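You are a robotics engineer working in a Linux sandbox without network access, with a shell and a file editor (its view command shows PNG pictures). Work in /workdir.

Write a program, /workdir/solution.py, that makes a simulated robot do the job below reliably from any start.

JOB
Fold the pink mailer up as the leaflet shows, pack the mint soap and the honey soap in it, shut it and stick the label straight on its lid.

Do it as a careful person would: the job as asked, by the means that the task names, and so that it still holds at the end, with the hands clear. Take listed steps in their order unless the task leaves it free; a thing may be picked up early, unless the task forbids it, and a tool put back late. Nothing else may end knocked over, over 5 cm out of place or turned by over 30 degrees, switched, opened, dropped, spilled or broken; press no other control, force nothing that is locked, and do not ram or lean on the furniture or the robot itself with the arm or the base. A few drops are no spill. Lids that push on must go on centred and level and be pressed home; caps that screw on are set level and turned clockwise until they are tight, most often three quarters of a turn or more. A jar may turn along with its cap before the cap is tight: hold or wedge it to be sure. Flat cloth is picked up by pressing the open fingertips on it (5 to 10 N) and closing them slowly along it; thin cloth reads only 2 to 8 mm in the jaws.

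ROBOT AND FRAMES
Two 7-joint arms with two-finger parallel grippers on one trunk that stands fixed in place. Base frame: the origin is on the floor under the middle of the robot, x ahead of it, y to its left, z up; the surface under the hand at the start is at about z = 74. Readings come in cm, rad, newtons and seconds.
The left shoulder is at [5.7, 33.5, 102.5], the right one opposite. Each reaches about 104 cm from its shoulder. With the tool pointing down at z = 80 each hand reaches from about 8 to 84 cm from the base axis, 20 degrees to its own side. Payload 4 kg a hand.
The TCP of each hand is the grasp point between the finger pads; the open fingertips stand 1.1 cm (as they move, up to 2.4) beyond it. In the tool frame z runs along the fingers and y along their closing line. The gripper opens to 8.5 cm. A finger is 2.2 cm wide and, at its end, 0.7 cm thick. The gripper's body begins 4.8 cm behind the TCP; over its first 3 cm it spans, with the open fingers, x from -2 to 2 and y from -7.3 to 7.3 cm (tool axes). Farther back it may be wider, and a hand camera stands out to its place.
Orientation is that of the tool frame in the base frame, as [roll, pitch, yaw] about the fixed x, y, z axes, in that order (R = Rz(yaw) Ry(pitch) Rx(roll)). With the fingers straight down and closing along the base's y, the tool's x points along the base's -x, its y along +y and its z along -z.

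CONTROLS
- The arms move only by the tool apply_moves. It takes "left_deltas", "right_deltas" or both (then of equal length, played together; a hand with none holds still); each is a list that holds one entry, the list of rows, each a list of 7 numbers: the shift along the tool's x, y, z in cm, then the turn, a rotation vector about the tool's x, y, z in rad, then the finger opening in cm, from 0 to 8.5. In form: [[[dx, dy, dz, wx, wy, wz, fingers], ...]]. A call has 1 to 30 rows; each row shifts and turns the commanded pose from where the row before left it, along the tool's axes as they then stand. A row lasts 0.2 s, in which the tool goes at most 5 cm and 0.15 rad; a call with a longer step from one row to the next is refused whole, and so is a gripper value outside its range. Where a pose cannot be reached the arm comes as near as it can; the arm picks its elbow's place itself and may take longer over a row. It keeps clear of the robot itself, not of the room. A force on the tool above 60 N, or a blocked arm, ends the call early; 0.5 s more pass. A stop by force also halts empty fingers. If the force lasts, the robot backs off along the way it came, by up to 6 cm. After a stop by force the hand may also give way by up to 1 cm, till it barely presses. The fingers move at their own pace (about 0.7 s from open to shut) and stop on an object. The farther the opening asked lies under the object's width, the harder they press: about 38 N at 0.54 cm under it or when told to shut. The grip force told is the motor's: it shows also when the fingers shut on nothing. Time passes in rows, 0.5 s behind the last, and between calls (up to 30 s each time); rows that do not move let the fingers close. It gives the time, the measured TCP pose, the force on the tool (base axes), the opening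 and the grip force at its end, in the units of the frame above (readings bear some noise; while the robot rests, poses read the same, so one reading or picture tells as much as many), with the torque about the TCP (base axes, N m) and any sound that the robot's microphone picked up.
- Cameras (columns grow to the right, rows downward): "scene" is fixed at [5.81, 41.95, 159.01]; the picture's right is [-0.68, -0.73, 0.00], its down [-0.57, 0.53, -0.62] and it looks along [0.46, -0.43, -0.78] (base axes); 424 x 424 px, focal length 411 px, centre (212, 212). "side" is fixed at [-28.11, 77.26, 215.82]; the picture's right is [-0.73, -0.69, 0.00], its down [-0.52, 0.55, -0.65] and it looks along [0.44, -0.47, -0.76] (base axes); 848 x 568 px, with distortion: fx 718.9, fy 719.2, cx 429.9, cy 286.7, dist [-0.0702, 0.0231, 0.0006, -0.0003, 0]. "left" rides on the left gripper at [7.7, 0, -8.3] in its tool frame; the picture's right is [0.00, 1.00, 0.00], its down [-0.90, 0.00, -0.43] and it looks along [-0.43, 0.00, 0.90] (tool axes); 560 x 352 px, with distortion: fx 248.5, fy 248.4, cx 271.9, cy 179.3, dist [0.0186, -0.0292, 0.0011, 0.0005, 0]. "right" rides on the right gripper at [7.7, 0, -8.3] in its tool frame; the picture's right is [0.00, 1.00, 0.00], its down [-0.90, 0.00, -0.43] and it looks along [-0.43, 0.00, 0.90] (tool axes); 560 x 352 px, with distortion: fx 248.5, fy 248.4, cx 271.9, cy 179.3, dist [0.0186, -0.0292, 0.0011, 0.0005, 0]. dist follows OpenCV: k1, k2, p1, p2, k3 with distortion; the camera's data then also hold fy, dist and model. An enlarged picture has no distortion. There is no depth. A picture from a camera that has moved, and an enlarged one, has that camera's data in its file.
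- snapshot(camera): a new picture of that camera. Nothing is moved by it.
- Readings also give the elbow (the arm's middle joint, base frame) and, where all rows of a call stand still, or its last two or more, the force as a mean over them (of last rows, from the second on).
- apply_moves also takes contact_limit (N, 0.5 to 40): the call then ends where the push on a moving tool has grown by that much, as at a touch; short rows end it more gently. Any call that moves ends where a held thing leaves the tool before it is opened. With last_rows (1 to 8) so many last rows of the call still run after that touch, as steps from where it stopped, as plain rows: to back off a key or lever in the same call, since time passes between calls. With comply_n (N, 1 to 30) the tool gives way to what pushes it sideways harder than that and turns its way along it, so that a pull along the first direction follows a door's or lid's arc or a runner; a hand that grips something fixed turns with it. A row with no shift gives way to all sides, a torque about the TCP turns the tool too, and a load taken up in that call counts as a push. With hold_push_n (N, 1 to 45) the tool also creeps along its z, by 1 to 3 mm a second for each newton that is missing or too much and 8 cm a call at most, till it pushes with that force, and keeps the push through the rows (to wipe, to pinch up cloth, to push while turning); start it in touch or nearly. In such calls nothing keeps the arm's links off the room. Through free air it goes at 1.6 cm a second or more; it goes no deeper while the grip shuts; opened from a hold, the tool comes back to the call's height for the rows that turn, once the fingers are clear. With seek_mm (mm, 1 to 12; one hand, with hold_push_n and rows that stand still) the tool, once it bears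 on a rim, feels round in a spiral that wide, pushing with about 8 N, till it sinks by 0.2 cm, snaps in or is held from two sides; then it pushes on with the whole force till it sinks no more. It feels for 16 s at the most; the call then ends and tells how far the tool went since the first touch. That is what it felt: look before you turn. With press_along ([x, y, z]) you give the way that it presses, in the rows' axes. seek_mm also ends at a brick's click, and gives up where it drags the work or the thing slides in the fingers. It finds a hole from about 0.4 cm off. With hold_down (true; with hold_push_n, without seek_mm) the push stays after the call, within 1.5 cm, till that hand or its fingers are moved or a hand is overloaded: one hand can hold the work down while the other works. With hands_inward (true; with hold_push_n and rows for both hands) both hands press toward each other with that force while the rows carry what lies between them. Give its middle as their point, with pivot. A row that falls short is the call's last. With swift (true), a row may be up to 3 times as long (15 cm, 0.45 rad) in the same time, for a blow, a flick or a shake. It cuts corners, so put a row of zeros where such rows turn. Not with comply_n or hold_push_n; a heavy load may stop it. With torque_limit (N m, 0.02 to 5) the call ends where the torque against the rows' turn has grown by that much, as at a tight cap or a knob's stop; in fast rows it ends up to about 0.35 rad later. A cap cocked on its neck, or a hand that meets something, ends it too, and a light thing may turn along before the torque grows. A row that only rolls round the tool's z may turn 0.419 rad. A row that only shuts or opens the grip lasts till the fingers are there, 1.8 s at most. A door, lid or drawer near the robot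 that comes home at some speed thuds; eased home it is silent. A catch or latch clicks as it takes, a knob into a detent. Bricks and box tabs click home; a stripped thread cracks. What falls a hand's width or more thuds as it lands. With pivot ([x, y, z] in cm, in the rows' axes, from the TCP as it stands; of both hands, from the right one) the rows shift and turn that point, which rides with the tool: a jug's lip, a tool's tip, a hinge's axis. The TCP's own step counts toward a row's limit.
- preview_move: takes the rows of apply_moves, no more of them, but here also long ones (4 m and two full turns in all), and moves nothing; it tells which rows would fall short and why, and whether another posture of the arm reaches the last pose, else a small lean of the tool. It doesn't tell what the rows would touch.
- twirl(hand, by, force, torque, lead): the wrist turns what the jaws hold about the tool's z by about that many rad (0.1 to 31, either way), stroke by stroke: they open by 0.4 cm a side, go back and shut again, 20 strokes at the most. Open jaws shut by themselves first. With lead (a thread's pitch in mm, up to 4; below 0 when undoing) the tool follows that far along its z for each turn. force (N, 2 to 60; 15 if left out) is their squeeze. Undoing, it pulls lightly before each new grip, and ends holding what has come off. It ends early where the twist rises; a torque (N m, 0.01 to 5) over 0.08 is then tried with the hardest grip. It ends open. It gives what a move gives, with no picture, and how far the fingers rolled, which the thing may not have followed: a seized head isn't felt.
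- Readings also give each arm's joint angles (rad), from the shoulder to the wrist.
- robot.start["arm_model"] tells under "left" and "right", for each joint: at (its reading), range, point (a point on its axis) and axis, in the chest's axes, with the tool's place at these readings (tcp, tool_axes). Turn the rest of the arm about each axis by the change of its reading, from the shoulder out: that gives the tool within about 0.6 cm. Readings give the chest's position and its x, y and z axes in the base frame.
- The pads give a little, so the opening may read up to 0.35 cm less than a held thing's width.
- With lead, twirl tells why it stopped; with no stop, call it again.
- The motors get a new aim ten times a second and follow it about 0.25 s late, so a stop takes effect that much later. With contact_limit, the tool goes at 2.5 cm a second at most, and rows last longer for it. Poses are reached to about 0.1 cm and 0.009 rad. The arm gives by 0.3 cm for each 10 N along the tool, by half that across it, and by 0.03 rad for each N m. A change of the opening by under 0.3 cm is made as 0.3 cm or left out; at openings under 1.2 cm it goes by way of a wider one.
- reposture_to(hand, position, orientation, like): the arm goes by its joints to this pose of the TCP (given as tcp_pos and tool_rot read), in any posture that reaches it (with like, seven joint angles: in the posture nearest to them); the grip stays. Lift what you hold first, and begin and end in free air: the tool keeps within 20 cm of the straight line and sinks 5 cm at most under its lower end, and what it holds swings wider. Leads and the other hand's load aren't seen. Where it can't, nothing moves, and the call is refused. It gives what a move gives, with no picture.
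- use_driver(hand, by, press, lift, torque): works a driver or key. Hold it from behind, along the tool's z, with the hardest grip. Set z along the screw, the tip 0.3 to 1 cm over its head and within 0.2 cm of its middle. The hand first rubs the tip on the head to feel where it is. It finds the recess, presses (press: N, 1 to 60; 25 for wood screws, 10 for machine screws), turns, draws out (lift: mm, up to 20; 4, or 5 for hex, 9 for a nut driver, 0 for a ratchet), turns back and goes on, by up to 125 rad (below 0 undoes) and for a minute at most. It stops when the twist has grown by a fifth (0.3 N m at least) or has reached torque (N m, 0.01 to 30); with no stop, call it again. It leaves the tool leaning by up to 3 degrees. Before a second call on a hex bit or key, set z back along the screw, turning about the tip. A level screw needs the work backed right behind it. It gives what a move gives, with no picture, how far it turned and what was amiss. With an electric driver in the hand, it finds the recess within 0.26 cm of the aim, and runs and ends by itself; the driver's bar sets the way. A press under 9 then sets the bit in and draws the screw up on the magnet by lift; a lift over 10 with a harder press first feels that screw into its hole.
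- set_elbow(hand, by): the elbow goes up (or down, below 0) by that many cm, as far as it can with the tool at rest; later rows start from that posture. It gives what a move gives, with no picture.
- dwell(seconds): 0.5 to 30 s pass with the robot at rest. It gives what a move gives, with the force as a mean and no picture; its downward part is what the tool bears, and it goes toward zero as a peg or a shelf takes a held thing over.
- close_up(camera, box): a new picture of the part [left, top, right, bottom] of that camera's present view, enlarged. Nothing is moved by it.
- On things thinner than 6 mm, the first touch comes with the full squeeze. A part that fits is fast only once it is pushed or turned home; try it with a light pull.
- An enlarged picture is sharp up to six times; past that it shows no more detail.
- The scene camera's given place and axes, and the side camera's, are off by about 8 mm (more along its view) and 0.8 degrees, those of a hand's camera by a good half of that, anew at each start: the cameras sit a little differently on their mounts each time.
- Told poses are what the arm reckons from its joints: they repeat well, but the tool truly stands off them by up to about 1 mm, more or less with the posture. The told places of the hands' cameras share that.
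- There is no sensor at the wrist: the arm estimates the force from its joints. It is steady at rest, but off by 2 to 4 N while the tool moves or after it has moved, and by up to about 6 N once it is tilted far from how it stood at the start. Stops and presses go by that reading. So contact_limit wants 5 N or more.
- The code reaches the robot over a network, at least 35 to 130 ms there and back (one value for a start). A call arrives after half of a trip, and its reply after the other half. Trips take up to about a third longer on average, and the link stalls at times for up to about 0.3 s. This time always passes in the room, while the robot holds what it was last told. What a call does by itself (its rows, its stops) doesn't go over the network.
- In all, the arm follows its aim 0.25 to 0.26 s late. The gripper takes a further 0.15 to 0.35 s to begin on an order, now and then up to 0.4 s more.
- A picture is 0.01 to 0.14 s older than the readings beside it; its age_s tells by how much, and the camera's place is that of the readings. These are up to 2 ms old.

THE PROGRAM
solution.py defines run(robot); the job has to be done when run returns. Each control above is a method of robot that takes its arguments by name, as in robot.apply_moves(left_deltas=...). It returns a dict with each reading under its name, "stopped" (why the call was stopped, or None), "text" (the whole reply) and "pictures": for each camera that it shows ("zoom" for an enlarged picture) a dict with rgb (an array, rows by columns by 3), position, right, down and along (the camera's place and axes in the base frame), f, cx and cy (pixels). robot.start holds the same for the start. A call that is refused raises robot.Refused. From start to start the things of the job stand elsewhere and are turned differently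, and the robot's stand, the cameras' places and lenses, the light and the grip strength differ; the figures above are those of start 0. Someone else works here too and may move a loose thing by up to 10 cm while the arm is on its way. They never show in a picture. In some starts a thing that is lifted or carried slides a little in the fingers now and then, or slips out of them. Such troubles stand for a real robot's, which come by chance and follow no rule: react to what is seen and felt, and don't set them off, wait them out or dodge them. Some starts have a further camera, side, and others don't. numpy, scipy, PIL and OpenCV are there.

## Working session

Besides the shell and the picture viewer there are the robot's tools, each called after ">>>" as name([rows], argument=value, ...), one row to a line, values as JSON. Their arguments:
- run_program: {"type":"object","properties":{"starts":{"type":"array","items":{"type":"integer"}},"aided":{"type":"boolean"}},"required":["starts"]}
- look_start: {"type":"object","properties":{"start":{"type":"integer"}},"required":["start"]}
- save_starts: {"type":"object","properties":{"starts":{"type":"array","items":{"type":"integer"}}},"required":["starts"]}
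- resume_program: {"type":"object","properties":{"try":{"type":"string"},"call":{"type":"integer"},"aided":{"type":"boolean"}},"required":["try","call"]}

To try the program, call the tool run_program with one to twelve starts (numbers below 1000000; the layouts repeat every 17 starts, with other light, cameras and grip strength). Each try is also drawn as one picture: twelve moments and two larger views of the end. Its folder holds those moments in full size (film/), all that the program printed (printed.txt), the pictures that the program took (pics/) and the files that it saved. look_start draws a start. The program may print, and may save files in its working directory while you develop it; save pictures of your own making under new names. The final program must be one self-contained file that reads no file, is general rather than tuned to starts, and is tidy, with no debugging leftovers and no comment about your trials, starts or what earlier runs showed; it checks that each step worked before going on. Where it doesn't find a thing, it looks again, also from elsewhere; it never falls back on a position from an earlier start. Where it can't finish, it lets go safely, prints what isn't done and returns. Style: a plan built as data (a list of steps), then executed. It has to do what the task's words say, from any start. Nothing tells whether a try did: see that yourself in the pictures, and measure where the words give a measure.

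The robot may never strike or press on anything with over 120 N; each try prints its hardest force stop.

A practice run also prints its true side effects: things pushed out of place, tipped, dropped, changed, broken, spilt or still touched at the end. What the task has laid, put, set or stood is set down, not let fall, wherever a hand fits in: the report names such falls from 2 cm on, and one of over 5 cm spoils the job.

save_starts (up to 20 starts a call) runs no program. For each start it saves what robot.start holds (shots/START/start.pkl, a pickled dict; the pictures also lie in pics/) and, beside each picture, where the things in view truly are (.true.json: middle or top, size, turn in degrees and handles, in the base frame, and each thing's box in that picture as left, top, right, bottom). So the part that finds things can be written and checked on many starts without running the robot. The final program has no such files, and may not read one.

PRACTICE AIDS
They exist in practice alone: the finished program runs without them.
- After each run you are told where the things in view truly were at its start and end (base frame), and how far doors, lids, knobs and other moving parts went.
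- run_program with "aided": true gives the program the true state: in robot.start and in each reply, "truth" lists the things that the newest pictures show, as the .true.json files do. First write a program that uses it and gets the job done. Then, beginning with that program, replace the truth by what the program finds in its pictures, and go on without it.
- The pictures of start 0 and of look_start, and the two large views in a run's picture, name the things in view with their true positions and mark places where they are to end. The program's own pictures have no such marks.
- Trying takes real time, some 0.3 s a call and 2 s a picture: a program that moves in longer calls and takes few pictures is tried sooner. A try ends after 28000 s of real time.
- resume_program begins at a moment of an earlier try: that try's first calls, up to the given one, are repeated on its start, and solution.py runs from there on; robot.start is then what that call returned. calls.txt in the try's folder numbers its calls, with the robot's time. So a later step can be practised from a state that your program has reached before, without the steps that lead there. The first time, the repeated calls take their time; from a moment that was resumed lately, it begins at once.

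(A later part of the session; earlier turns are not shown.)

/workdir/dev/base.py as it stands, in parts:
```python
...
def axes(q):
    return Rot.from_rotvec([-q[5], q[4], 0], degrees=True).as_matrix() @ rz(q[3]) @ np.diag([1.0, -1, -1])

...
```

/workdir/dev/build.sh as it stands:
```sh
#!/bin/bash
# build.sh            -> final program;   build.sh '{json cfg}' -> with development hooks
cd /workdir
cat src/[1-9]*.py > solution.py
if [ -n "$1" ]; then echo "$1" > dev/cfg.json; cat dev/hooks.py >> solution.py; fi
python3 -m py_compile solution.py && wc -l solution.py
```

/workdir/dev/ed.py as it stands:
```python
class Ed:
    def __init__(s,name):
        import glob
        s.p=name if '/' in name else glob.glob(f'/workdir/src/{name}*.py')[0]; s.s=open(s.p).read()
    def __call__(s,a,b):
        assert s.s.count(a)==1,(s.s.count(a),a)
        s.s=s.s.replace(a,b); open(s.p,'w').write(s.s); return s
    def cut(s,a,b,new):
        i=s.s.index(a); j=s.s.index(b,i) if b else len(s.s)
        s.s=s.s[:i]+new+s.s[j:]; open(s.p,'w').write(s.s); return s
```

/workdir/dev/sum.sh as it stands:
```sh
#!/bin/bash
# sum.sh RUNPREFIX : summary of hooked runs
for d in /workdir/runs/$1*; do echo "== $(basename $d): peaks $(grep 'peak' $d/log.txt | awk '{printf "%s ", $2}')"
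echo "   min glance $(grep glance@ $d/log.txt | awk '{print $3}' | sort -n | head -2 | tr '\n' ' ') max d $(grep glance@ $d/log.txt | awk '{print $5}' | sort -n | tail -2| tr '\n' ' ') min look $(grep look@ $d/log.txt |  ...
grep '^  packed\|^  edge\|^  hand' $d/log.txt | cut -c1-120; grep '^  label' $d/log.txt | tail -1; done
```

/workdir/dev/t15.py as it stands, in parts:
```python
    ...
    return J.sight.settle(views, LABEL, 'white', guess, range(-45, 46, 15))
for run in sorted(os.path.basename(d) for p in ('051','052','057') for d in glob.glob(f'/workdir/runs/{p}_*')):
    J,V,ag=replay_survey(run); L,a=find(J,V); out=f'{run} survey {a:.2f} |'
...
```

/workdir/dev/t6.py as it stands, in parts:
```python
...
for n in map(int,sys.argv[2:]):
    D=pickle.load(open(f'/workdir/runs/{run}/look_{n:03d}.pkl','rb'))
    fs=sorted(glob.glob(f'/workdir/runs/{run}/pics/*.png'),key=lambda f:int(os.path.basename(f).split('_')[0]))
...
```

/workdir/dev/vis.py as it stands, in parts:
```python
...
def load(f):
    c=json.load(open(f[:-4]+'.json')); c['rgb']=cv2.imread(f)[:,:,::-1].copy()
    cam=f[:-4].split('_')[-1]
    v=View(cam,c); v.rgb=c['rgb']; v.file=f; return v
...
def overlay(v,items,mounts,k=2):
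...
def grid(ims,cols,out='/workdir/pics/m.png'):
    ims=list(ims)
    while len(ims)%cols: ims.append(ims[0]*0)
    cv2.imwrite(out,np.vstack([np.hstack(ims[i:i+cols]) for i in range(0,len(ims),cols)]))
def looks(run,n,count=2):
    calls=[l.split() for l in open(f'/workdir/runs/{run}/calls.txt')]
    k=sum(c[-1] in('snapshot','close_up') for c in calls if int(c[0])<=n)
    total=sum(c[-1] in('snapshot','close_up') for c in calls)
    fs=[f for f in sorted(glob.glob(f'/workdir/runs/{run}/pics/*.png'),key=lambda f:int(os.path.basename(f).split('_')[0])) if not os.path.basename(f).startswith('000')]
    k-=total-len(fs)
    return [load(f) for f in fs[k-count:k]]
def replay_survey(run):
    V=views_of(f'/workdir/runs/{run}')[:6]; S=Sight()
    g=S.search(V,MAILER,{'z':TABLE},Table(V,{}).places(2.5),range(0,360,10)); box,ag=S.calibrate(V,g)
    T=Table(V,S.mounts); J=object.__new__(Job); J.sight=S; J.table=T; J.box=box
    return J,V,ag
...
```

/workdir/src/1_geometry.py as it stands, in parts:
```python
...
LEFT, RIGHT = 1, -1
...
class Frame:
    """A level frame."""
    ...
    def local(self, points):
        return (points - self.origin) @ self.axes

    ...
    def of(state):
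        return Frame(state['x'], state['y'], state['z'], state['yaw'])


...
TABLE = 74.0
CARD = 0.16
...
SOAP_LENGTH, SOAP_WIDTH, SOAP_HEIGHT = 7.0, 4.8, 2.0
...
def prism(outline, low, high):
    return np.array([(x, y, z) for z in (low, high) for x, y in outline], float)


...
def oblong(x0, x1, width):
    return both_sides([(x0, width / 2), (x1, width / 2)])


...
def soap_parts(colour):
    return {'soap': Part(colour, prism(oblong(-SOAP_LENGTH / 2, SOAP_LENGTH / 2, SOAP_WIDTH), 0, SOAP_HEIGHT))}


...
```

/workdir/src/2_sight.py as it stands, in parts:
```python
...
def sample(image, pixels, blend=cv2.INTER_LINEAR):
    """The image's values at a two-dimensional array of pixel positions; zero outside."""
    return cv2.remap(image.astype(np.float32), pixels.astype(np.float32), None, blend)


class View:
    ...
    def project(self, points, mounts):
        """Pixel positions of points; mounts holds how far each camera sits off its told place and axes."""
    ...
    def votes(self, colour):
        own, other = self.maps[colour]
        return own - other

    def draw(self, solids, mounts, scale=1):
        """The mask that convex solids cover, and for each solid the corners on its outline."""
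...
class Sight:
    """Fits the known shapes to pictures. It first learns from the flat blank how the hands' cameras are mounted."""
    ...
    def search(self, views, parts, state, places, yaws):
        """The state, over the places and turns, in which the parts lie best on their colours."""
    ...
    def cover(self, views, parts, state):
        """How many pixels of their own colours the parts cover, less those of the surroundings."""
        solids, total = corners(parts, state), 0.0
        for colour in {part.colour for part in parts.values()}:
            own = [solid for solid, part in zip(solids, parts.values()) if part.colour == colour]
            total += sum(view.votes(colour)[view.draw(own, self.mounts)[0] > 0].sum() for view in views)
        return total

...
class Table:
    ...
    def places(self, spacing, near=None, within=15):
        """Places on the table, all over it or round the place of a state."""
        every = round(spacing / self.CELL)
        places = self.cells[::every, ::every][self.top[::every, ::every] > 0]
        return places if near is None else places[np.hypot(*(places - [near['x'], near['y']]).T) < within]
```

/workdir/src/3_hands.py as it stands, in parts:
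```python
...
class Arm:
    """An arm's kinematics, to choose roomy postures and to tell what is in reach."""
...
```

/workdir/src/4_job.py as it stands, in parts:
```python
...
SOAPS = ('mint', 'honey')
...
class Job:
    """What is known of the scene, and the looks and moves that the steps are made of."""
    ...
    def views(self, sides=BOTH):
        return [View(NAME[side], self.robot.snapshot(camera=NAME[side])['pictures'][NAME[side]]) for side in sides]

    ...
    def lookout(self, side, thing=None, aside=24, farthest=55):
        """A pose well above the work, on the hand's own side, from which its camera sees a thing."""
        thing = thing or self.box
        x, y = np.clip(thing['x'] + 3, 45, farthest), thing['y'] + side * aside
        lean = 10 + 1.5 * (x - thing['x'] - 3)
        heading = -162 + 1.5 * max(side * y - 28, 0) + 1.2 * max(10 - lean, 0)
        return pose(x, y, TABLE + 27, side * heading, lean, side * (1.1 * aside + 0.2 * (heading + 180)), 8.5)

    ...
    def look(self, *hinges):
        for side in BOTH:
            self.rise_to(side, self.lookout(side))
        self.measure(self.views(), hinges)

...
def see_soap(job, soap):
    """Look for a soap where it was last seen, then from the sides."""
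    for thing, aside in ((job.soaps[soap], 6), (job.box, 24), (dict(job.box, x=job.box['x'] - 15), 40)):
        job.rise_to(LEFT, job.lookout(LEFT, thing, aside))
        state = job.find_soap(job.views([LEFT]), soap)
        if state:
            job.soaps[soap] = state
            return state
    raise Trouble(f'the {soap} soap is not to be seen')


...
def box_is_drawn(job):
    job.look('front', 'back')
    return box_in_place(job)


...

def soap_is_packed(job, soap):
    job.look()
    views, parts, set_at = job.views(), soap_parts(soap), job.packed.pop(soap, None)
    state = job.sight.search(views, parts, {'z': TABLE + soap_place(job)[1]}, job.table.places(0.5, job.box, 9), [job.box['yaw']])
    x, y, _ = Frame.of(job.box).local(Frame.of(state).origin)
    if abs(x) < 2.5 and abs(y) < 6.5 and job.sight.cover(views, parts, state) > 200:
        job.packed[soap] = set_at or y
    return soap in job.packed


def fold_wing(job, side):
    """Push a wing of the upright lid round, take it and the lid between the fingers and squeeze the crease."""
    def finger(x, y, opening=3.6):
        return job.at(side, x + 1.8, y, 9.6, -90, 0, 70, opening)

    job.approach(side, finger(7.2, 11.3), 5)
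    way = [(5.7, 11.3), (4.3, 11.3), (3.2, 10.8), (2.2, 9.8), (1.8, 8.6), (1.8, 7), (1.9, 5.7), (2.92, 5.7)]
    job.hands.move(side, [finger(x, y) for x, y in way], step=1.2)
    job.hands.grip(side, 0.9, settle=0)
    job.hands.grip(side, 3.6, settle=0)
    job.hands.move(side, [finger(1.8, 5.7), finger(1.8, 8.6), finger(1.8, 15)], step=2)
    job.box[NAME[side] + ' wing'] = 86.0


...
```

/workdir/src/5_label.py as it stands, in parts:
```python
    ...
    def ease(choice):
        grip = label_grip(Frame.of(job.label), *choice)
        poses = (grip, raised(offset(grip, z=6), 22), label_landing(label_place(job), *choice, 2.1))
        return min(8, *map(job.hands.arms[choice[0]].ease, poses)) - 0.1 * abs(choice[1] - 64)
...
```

```bash
cd /workdir
dev/sum.sh 058 | cut -c1-130; sed -n '/^STEP 12/,/^STEP 13/p' runs/058_start59/log.txt | head -8 | cut -c1-200;  sed -n '/^STEP 12/,/^STEP 13/p' runs/058_start67/log.txt | grep -v '^    ' | cut -c1-120
```

```text
== 058_start54: peaks 0 4 0 20 39 29 4 5 4 5 6 4 4 6 5 4 9 4 9 5 
   min glance 0.69 0.77  max d 0.22 0.26  min look 0.89 0.90  straighten 3
  edges 20.0 62.0 places 35.5 48 15.8
  packed 4.3 [0.4 4.1 1.2]
  packed -2.0 [ 0.1 -2.   1.2]
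  hand (1, 64)
  edge@408 0.17 -0.20 -2.9 ag 0.89 roll 9 true label [ 0.2 -2.3  7.2] yaw -7.0 tilt 19
  edge@412 -0.01 -0.06 -0.7 ag 0.85 roll 8 true label [ 0.  -2.3  7.2] yaw -4.0 tilt 19
  label [-0.2 -2.2  5.7] yaw -1.8 ag 1.00 true label [-0.3 -2.2  5.6] yaw -2.0 tilt 3
== 058_start59: peaks 0 3 0 14 32 22 2 3 3 5 7 3 3 3 4 3 7 5 7 3 
   min glance 0.57 0.87  max d 0.21 0.23  min look 0.90 0.93  straighten 3
  edges 30.0 72.0 places 42.5 48 10.9
  packed 4.3 [0.3 4.1 1.2]
  packed -0.9561442554440196 [ 0.2 -2.   1.2]
  hand (1, 64)
  edge@401 0.31 0.04 -2.0 ag 0.89 roll 4 true label [ 0.5 -2.1  7.2] yaw -4.0 tilt 18
  edge@405 -0.01 -0.00 0.0 ag 0.87 roll 5 true label [ 0.2 -2.3  7.1] yaw -2.0 tilt 18
  label [-0.1 -2.2  5.7] yaw -0.1 ag 1.00 true label [-0.1 -2.2  5.6] yaw 0.0 tilt 3
== 058_start64: peaks 0 3 0 16 33 25 3 4 3 7 8 4 4 4 5 6 9 3 7 4 
   min glance 0.64 0.83  max d 0.23 0.28  min look 0.91 0.92  straighten 3
  edges 25.0 66.0 places 39.5 48 4.8
  packed 4.3 [0.2 4.1 1.2]
  packed -2.0 [-0.  -2.1  1.2]
  hand (1, 64)
  edge@411 0.21 0.15 1.1 ag 0.86 roll -1 true label [ 0.3 -2.2  7.2] yaw 1.0 tilt 19
  edge@415 -0.00 -0.06 -0.8 ag 0.85 roll -0 true label [ 0.1 -2.3  7.2] yaw -1.0 tilt 19
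  label [-0.2 -2.2  5.7] yaw -2.0 ag 1.00 true label [-0.3 -2.2  5.6] yaw -2.0 tilt 3
== 058_start65: peaks 0 0 3 18 32 23 3 3 4 6 6 3 3 6 5 6 8 5 9 4 
   min glance 0.64 0.72  max d 0.14 0.22  min look 0.91 0.94  straighten 3
  edges 25.0 67.0 places 40.5 48 1.6
  packed 4.3 [0.3 4.2 1.2]
  packed -2.0 [-0.  -1.9  1.2]
  hand (1, 60)
  edge@443 0.22 0.22 0.9 ag 0.86 roll 0 true label [ 0.4 -2.1  7.1] yaw 0.0 tilt 18
  edge@447 0.02 -0.00 -0.7 ag 0.86 roll 2 true label [ 0.2 -2.2  7.1] yaw -2.0 tilt 18
  label [-0.  -2.2  5.7] yaw -1.2 ag 1.00 true label [-0.1 -2.2  5.6] yaw -2.0 tilt 3
== 058_start66: peaks 0 3 2 17 35 26 3 3 3 7 7 3 3 5 3 3 8 3 9 3 
   min glance 0.58 0.66  max d 0.24 0.29  min look 0.92 0.95  straighten 3
  edges 25.0 68.5 places 42.0 48 4.2
  packed 4.3 [0.1 4.1 1.2]
  packed -2.0 [ 0.2 -2.   1.2]
  hand (1, 68)
  edge@456 0.30 0.09 -0.3 ag 0.86 roll 1 true label [ 0.5 -2.2  7.2] yaw -1.0 tilt 19
  edge@460 0.00 0.09 0.6 ag 0.87 roll 1 true label [ 0.2 -2.2  7.1] yaw 0.0 tilt 18
  label [-0.1 -2.2  5.7] yaw -0.4 ag 1.00 true label [-0.2 -2.2  5.6] yaw -1.0 tilt 3
== 058_start67: peaks 1 0 2 17 35 28 3 3 3 7 5 3 2 3 3 2 7 2 8 2 
   min glance 0.00 0.73  max d 0.22 0.22  min look 0.87 0.91  straighten 3
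  edges 20.0 62.0 places 35.5 48 1.3
  packed 4.3 [0.4 4.1 1.2]
  packed -2.0 [ 0.1 -2.   1.2]
  hand (1, 68)
  edge@414 0.17 -0.08 -1.7 ag 0.87 roll 0 true label [ 0.3 -2.3  7.2] yaw -2.0 tilt 20
  edge@418 -0.05 0.06 0.0 ag 0.88 roll 1 true label [ 0.1 -2.2  7.2] yaw -1.0 tilt 19
  label [-0.2 -2.2  5.7] yaw -0.7 ag 0.99 true label [-0.3 -2.1  5.6] yaw -1.0 tilt 3
STEP 12 call 266 t519 pack the honey soap
    270 t525 soap_in_hand:847 l[2 0 2]g6.99 r[0 1 0]g8.48 F89 lbe89 lfe89 li91 lo90 lt88 rt89 box[-0.1  0. ] -0/0 
  glance@271 ag 0.57 d 0.23 0.0 honey soap
    272 t527 soap_in_hand:849 l[ 1 -1 -1]g6.99 r[ 0  1 -1]g8.48 lbe89 lfe89 li91 lo90 lt88 ro90 rt89 box[-0.1  0. ] -0/0 
    273 t528 grip:599 l[ 1 -1 -1]g5.28 r[ 0  1 -1]g8.48 lbe89 lfe89 li91 lo90 lt88 ro90 rt89 box[-0.1  0. ] -0/0 
    274 t530 grip:599 l[ 1  0 -1]g4.81 r[ 0  1 -1]g8.48 lbe89 lfe89 li91 lo90 lt88 ro90 rt89 box[-0.1  0. ] -0/0 
    275 t534 pack_soap:1181 l[ 1 -1 -1]g4.81 r[ 0  1 -1]g8.48 B89 F89 lt88 L1 rbe89 rfe89 ri90 ro90 rt89 box[-0.1  0. ] -0/0 
  glance@277 ag 0.96 d 0.07 -0.2 mailer
STEP 12 call 277 t549 pack the honey soap
  glance@282 ag 0.00 d 0.00 0.0 honey soap
  look@288 (48.3 1.2 -1.2) ag 1.00 err 0.12 0.01 -0.2 F89/? B91/? lfe90/? lbe90/89 lo90/90 lt90/89 li90/91 rfe90/? rbe90
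  glance@295 ag 0.76 d 0.22 -0.3 honey soap
  glance@301 ag 0.98 d 0.06 -0.3 mailer
  look@308 (48.3 1.2 -1.2) ag 1.00 err 0.12 0.01 -0.2 F89/? B91/? lfe90/? lbe90/89 lo90/90 lt90/89 li90/91 rfe90/? rbe90
  packed -2.0 [ 0.1 -2.   1.2]
  peak 2
STEP 13 call 310 t588 fold the right wing in
```

```bash
cd /workdir; sed -n '/^STEP 12/,/^STEP 13/p' runs/058_start59/log.txt | tail -22 | sed 's/ [A-Za-z]*[0-9][0-9] / /g; s/ [A-Za-z]*[0-9][0-9] / /g' | cut -c1-170; sed -n '283,296p' runs/058_start59/calls.txt | tr '\n' ';'
python3 - <<'E'
exec(open('/workdir/dev/vis.py').read())
ims=[]
for run,ns in (('058_start67',(279,282,292,295)),):
    for n in ns:
        v=looks(run,n,1)[0]; ims.append(v.rgb[...,::-1]); 
        f=v.file[:-4]+'.true.json'
        print(n,v.file,v.origin)
grid(ims,2)
E
sed -n '277,296p' runs/058_start67/calls.txt | tr '\n' ';'
```

```text
STEP call 266 t519 pack the honey soap
    270 t525 soap_in_hand:847 l[2 0 2]g6.99 r[0 1 0]g8.48 li91 box[-0.1  0. ] -0/0 
  glance@271 ag 0.57 d 0.23 0.0 honey soap
    272 t527 soap_in_hand:849 l[ 1 -1 -1]g6.99 r[ 0  1 -1]g8.48 lo90 box[-0.1  0. ] -0/0 
    273 t528 grip:599 l[ 1 -1 -1]g5.28 r[ 0  1 -1]g8.48 lo90 box[-0.1  0. ] -0/0 
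    274 t530 grip:599 l[ 1  0 -1]g4.81 r[ 0  1 -1]g8.48 lo90 box[-0.1  0. ] -0/0 
    275 t534 pack_soap:1181 l[ 1 -1 -1]g4.81 r[ 0  1 -1]g8.48 L1 ro90 box[-0.1  0. ] -0/0 
  glance@277 ag 0.96 d 0.07 -0.2 mailer
    278 t536 pack_soap:1184 l[ 2 -1 -1]g4.81 r[-1  1 -1]g8.48 li91 L1 ro90 box[-0.1  0. ] -0/0 
    279 t537 grip:599 l[ 1 -1  0]g5.51 r[-1  1 -1]g8.48 li91 L1 ro90 box[-0.1  0. ] -0/0 
    280 t538 back_off:605 l[ 0 -1  0]g5.51 r[-1  1 -1]g8.48 L1 ro90 box[-0.1  0. ] -0/0 
    281 t542 rise_to:662 l[ 1 -1 -1]g8.53 r[-1  0 -1]g8.48 lt88 L1 box[-0.1  0. ] -0/0 
  look@284 (48.3 10.9 0.1) ag 0.98 err 0.11 -0.05 0.1 F89/? B90/? lfe90/? lbe90/89 lo90/90 lt90/88 li90/91 rfe90/? rbe90/89 ro90/90 rt90/89 ri90/?
    292 t553 reposture:547 l[ 0 -1 -2]g8.53 r[-1  2  0]g8.48 L1 ro90 box[-0.1  0.1] -0/0 left hand out of reach, approached as far as the arm can: row 5 (row 5: joint 6 a
  look@295 (48.3 11.0 0.1) ag 0.99 err 0.11 -0.05 0.1 F89/? B90/? lfe90/? lbe90/89 lo90/90 lt90/88 li90/91 rfe90/? rbe90/89 ro90/90 rt90/89 ri90/?
  packed -0.9561442554440196 [ 0.2 -2.   1.2]
  peak 3
STEP call 297 t555 fold the right wing in
283 545.3 s snapshot;284 545.3 s snapshot;285 545.5 s snapshot;286 545.5 s snapshot;287 547.8 s reposture_to;288 547.9 s snapshot;289 550.2 s reposture_to;290 550.3 s snapshot;291 552.8 s apply_moves;292 555.0 s reposture_to;293 555.1 s snapshot;294 555.2 s snapshot;295 555.3 s snapshot;296 555.5 s snapshot;279 /workdir/runs/058_start67/pics/319_left.png [ 50.    34.21 111.95]
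282 /workdir/runs/058_start67/pics/322_left.png [42.41 23.95 88.96]
292 /workdir/runs/058_start67/pics/332_left.png [ 50.07  34.17 111.97]
295 /workdir/runs/058_start67/pics/335_left.png [41.38 31.96 88.96]
277 549.5 s snapshot;278 551.2 s reposture_to;279 551.3 s snapshot;280 554.1 s reposture_to;281 555.6 s apply_moves;282 555.7 s snapshot;283 556.7 s apply_moves;284 557.8 s apply_moves;285 559.7 s apply_moves;286 562.9 s reposture_to;287 563.0 s snapshot;288 563.0 s snapshot;289 563.2 s snapshot;290 563.3 s snapshot;291 565.0 s reposture_to;292 565.1 s snapshot;293 568.1 s reposture_to;294 569.7 s apply_moves;295 569.8 s snapshot;296 571.0 s apply_moves;
```

View /workdir/pics/m.png

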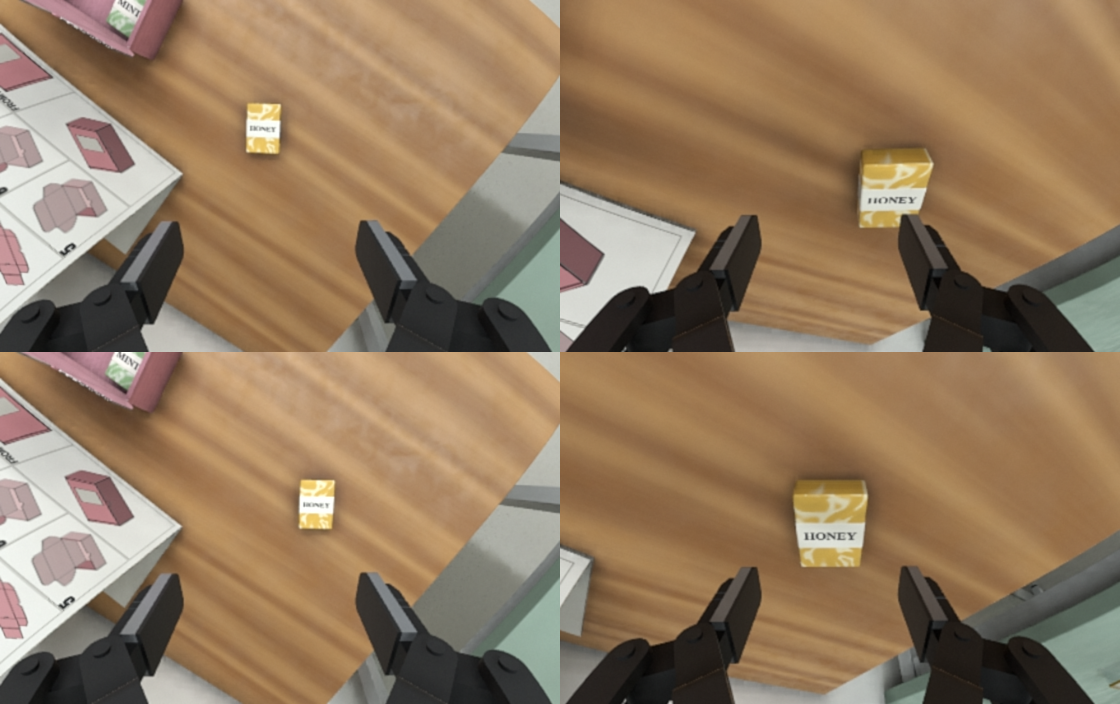

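```bash
cd /workdir; cat > dev/t16.py <<'E'
exec(open('/workdir/dev/vis.py').read())
import pickle,re
ims=[]
for run in sorted(os.path.basename(d) for p in ('051','052','058') for d in glob.glob(f'/workdir/runs/{p}_*')):
    log=open(f'/workdir/runs/{run}/log.txt').read()
    if 'STEP 13' not in log: continue
    J,V,ag=replay_survey(run); out=run
    for k,soap in ((11,'mint'),(12,'honey')):
        part=log[log.index(f'STEP {k} '):log.index(f'STEP {k+1} ')]
        for n in map(int,re.findall(r'look@(\d+)',part)):
            D=pickle.load(open(f'/workdir/runs/{run}/look_{n:03d}.pkl','rb')); box=D['after']; views=looks(run,n+2); parts=soap_parts(soap)
            st=J.sight.search(views,parts,{'z':TABLE+CARD},J.table.places(0.5,box,9),[box['yaw']])
            x,y,_=Frame.of(box).local(Frame.of(st).origin)
            inner=[prism(oblong(-4.5,4.5,16),0,2.2)@Frame.of(box).axes.T+Frame.of(box).origin]
            own=[v.maps[soap][0][v.draw(inner,J.sight.mounts)[0]>0].sum() for v in views]
            out+=f' | {soap} {x:.1f} {y:.1f} c{J.sight.cover(views,parts,st):.0f} own {own[0]:.0f} {own[1]:.0f}'
            if run=='058_start59' and k==12 and not ims:
                for v in views:
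                    ims.append(overlay(v,[(parts,soap,st)],J.sight.mounts)[100:450,300:850]); ims.append(cv2.cvtColor(cv2.resize(((v.votes(soap)*.5+.5)*255).astype(np.uint8),None,fx=2,fy=2),cv2.COLOR_GRAY2BGR)[100:450,300:850])
    print(out)
grid(ims,2)
E
python3 dev/t16.py
```

```text
051_start0 | mint 1.6 4.3 c397 own 433 439 | honey -0.4 3.3 c-106 own 0 33 | honey 0.6 -1.7 c577 own 412 496
051_start1 | mint 0.6 4.6 c693 own 476 429 | honey 1.5 -1.9 c387 own 481 514
051_start11 | mint 0.9 4.2 c685 own 468 478 | honey 1.3 -1.4 c519 own 485 492
051_start3 | mint 0.4 4.0 c721 own 461 373 | honey 0.8 -1.5 c542 own 514 404
052_start12 | mint 1.6 3.4 c199 own 419 21 | honey 0.1 3.9 c-78 own 1 0 | honey 0.1 0.9 c590 own 640 0
052_start37 | mint 1.5 4.4 c403 own 365 381 | honey 1.0 4.4 c461 own 744 500
052_start38 | mint 0.8 4.1 c569 own 397 347 | honey 1.7 -0.4 c233 own 0 503
052_start39 | mint 0.6 4.4 c584 own 379 383 | honey 1.1 0.4 c154 own 263 276
052_start40 | mint 1.0 4.4 c375 own 331 345 | honey 1.5 3.9 c381 own 726 534
052_start41 | mint 1.1 4.6 c415 own 328 384 | honey -3.0 4.1 c284 own 594 522
058_start54 | mint 0.3 4.0 c870 own 522 455 | honey 0.7 -2.0 c566 own 491 412
058_start59 | mint 0.7 4.5 c538 own 400 343 | honey 1.2 -1.4 c198 own 269 372 | honey 1.2 -1.0 c238 own 286 373
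058_start64 | mint 1.6 4.4 c298 own 335 383 | honey 1.2 -1.6 c254 own 335 442
058_start65 | mint 0.7 4.5 c718 own 453 436 | honey 1.4 -2.0 c451 own 482 562
058_start66 | mint 1.3 4.3 c414 own 452 401 | honey 1.5 -1.6 c367 own 488 504
058_start67 | mint 1.6 4.3 c403 own 375 423 | honey -1.4 4.3 c-96 own 5 52 | honey 1.2 0.3 c330 own 360 479
```

View /workdir/pics/m.png

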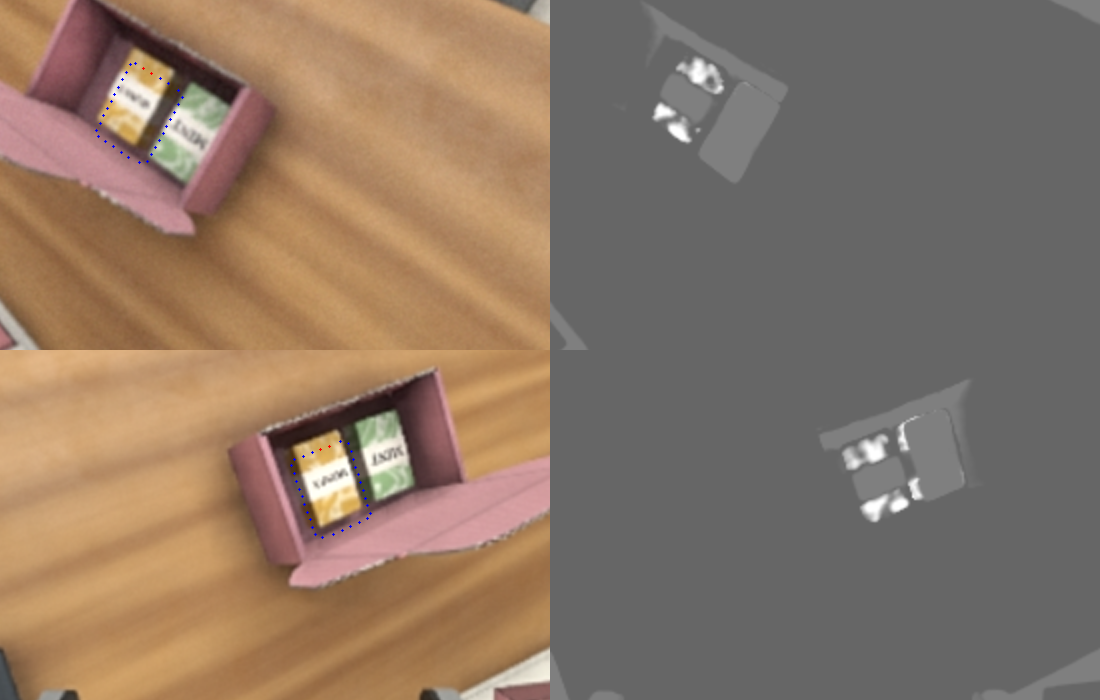

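```bash
cd /workdir; python3 - <<'E'
import sys; sys.path.insert(0,'dev')
from ed import Ed
j=Ed('4')
j.cut("def soap_is_packed","def fold_wing",'''def soap_is_packed(job, soap):
    """Whether some square cm of the soap's colour show between the walls."""
    job.look()
    x, y = np.meshgrid(np.arange(-4, 4.1, 0.25), np.arange(-8, 8.1, 0.25))
    points = Frame.of(job.box).points(np.dstack([x, y, np.full(x.shape, CARD + SOAP_HEIGHT)]))
    area = sum(sample(view.maps[soap][0], view.project(points, job.sight.mounts)) for view in job.views()) * 0.25 ** 2
    if area.sum() > 4:
        job.packed.setdefault(soap, np.average(y, weights=area))
    else:
        job.packed.pop(soap, None)
    return soap in job.packed


''')
j("(dict(job.box, x=job.box['x'] - 15), 40))","(job.soaps[soap], -10))")
j("then from the sides","then from other sides")
E
cat > dev/t16.py <<'E'
exec(open('/workdir/dev/vis.py').read())
import pickle,re
for run in sorted(os.path.basename(d) for p in ('051','052','058') for d in glob.glob(f'/workdir/runs/{p}_*')):
    log=open(f'/workdir/runs/{run}/log.txt').read()
    if 'STEP 13' not in log: continue
    out=run
    for k,soap in ((11,'mint'),(12,'honey')):
        part=log[log.index(f'STEP {k} '):log.index(f'STEP {k+1} ')]
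        for n in map(int,re.findall(r'look@(\d+)',part)):
            D=pickle.load(open(f'/workdir/runs/{run}/look_{n:03d}.pkl','rb')); box=D['after']; views=looks(run,n+2)
            x, y = np.meshgrid(np.arange(-4, 4.1, 0.25), np.arange(-8, 8.1, 0.25))
            points = Frame.of(box).points(np.dstack([x, y, np.full(x.shape, CARD + SOAP_HEIGHT)]))
            for s in SOAPS if k==11 else (soap,):
                area = sum(sample(view.maps[s][0], view.project(points, D['mounts'])) for view in views) * 0.25 ** 2
                out+=f' | {s} {area.sum():.1f} y{np.average(y,weights=area+1e-9):.1f}'
    print(out)
st=pickle.load(open('/workdir/shots/3/start.pkl','rb')); A=Arm(st,LEFT); J=object.__new__(Job)
for aside in (6,-10):
    print(aside); print(np.array([[A.ease(J.lookout(LEFT,{'x':x,'y':y},aside)) for y in (10,20,30,40,50,60)] for x in (28,35,45,55,65,72)]).round(0))
E
python3 dev/t16.py
```

```text
051_start0 | mint 29.5 y4.0 | honey 1.3 y1.3 | honey 1.2 y1.2 | honey 30.5 y-1.7
051_start1 | mint 30.3 y3.9 | honey 2.1 y1.4 | honey 33.6 y-1.4
051_start11 | mint 30.8 y3.7 | honey 1.4 y1.8 | honey 31.8 y-1.7
051_start3 | mint 27.4 y4.1 | honey 2.1 y2.4 | honey 30.3 y-1.3
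052_start12 | mint 13.3 y3.9 | honey 0.0 y3.1 | honey 0.0 y3.4 | honey 20.5 y1.2
052_start37 | mint 25.4 y4.1 | honey 1.9 y2.5 | honey 42.7 y2.5
052_start38 | mint 24.1 y3.8 | honey 1.8 y1.3 | honey 16.4 y-1.4
052_start39 | mint 25.4 y3.8 | honey 0.6 y1.2 | honey 18.1 y-1.6
052_start40 | mint 23.4 y4.2 | honey 2.5 y2.1 | honey 44.3 y2.6
052_start41 | mint 24.5 y3.9 | honey 2.2 y2.0 | honey 38.9 y2.5
058_start54 | mint 31.2 y3.9 | honey 0.4 y2.9 | honey 28.8 y-1.7
058_start59 | mint 25.1 y3.8 | honey 1.7 y1.3 | honey 21.7 y-1.5 | honey 22.3 y-1.6
058_start64 | mint 24.5 y4.1 | honey 1.5 y1.5 | honey 26.1 y-1.7
058_start65 | mint 31.2 y4.0 | honey 2.2 y1.9 | honey 36.2 y-1.6
058_start66 | mint 27.9 y4.2 | honey 2.3 y2.0 | honey 32.6 y-1.3
058_start67 | mint 26.6 y4.2 | honey 1.9 y1.8 | honey 1.9 y1.9 | honey 27.6 y-1.3
6
[[  6.   5.   4.   1. -20. -76.]
 [ 11.  10.   9.   7.   3. -44.]
 [ 13.  13.  12.  11.   6.  -5.]
 [ 10.  10.  10.   7.   2. -34.]
 [ 17.  18.  17.  13.   8.   1.]
 [ 20.  19.  16.  18.  12.   5.]]
-10
[[-27.  -1.   2.   3.   3.   2.]
 [  2.   5.   7.   8.   8.   8.]
 [  3.   8.  10.  12.  13.  12.]
 [ -0.   4.   8.  10.  10.   8.]
 [  7.  12.  15.  17.  17.  14.]
 [ 12.  18.  21.  20.  20.  19.]]
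```

```bash
cd /workdir; python3 - <<'E'
import sys; sys.path.insert(0,'dev')
from ed import Ed
j=Ed('4')
j("if area.sum() > 4:","if area.sum() > 6:")
j("        thing = thing or self.box\n","        thing = thing or self.box\n        aside = min(aside, 53 - side * thing['y'])\n")
exec(open('/workdir/dev/vis.py').read())
import pickle
st=pickle.load(open('/workdir/shots/3/start.pkl','rb')); J=object.__new__(Job)
for side,aside,far,ys in ((LEFT,6,55,(40,50,60)),(RIGHT,14,50,(-10,-20,-30,-40,-50,-55)),(LEFT,26,50,(-10,-20,-30,-40,-50))):
    A=Arm(st,side); print(side,aside); print(np.array([[A.ease(J.lookout(side,{'x':x,'y':y},aside,far)) for y in ys] for x in (28,35,45,55,65)]).round(0))
E
dev/build.sh '{}'
```

```text
1 6
[[ 1. -7.  1.]
 [ 7.  5.  7.]
 [11.  8. 10.]
 [ 7.  5.  6.]
 [13. 10. 13.]]
-1 14
[[  7.   5.   1. -21.  -7.  -2.]
 [ 12.  10.   6.   2.   5.   6.]
 [ 11.   9.  10.   7.   9.   9.]
 [ 13.  11.  12.   9.  11.  12.]
 [ 12.   9.  12.  15.  17.  18.]]
1 26
[[11. 11.  8.  4. -1.]
 [11. 14. 12.  8.  2.]
 [10. 16. 13.  9.  4.]
 [11. 19. 18. 14.  8.]
 [ 8. 15. 18. 21. 15.]]
1658 solution.py
```

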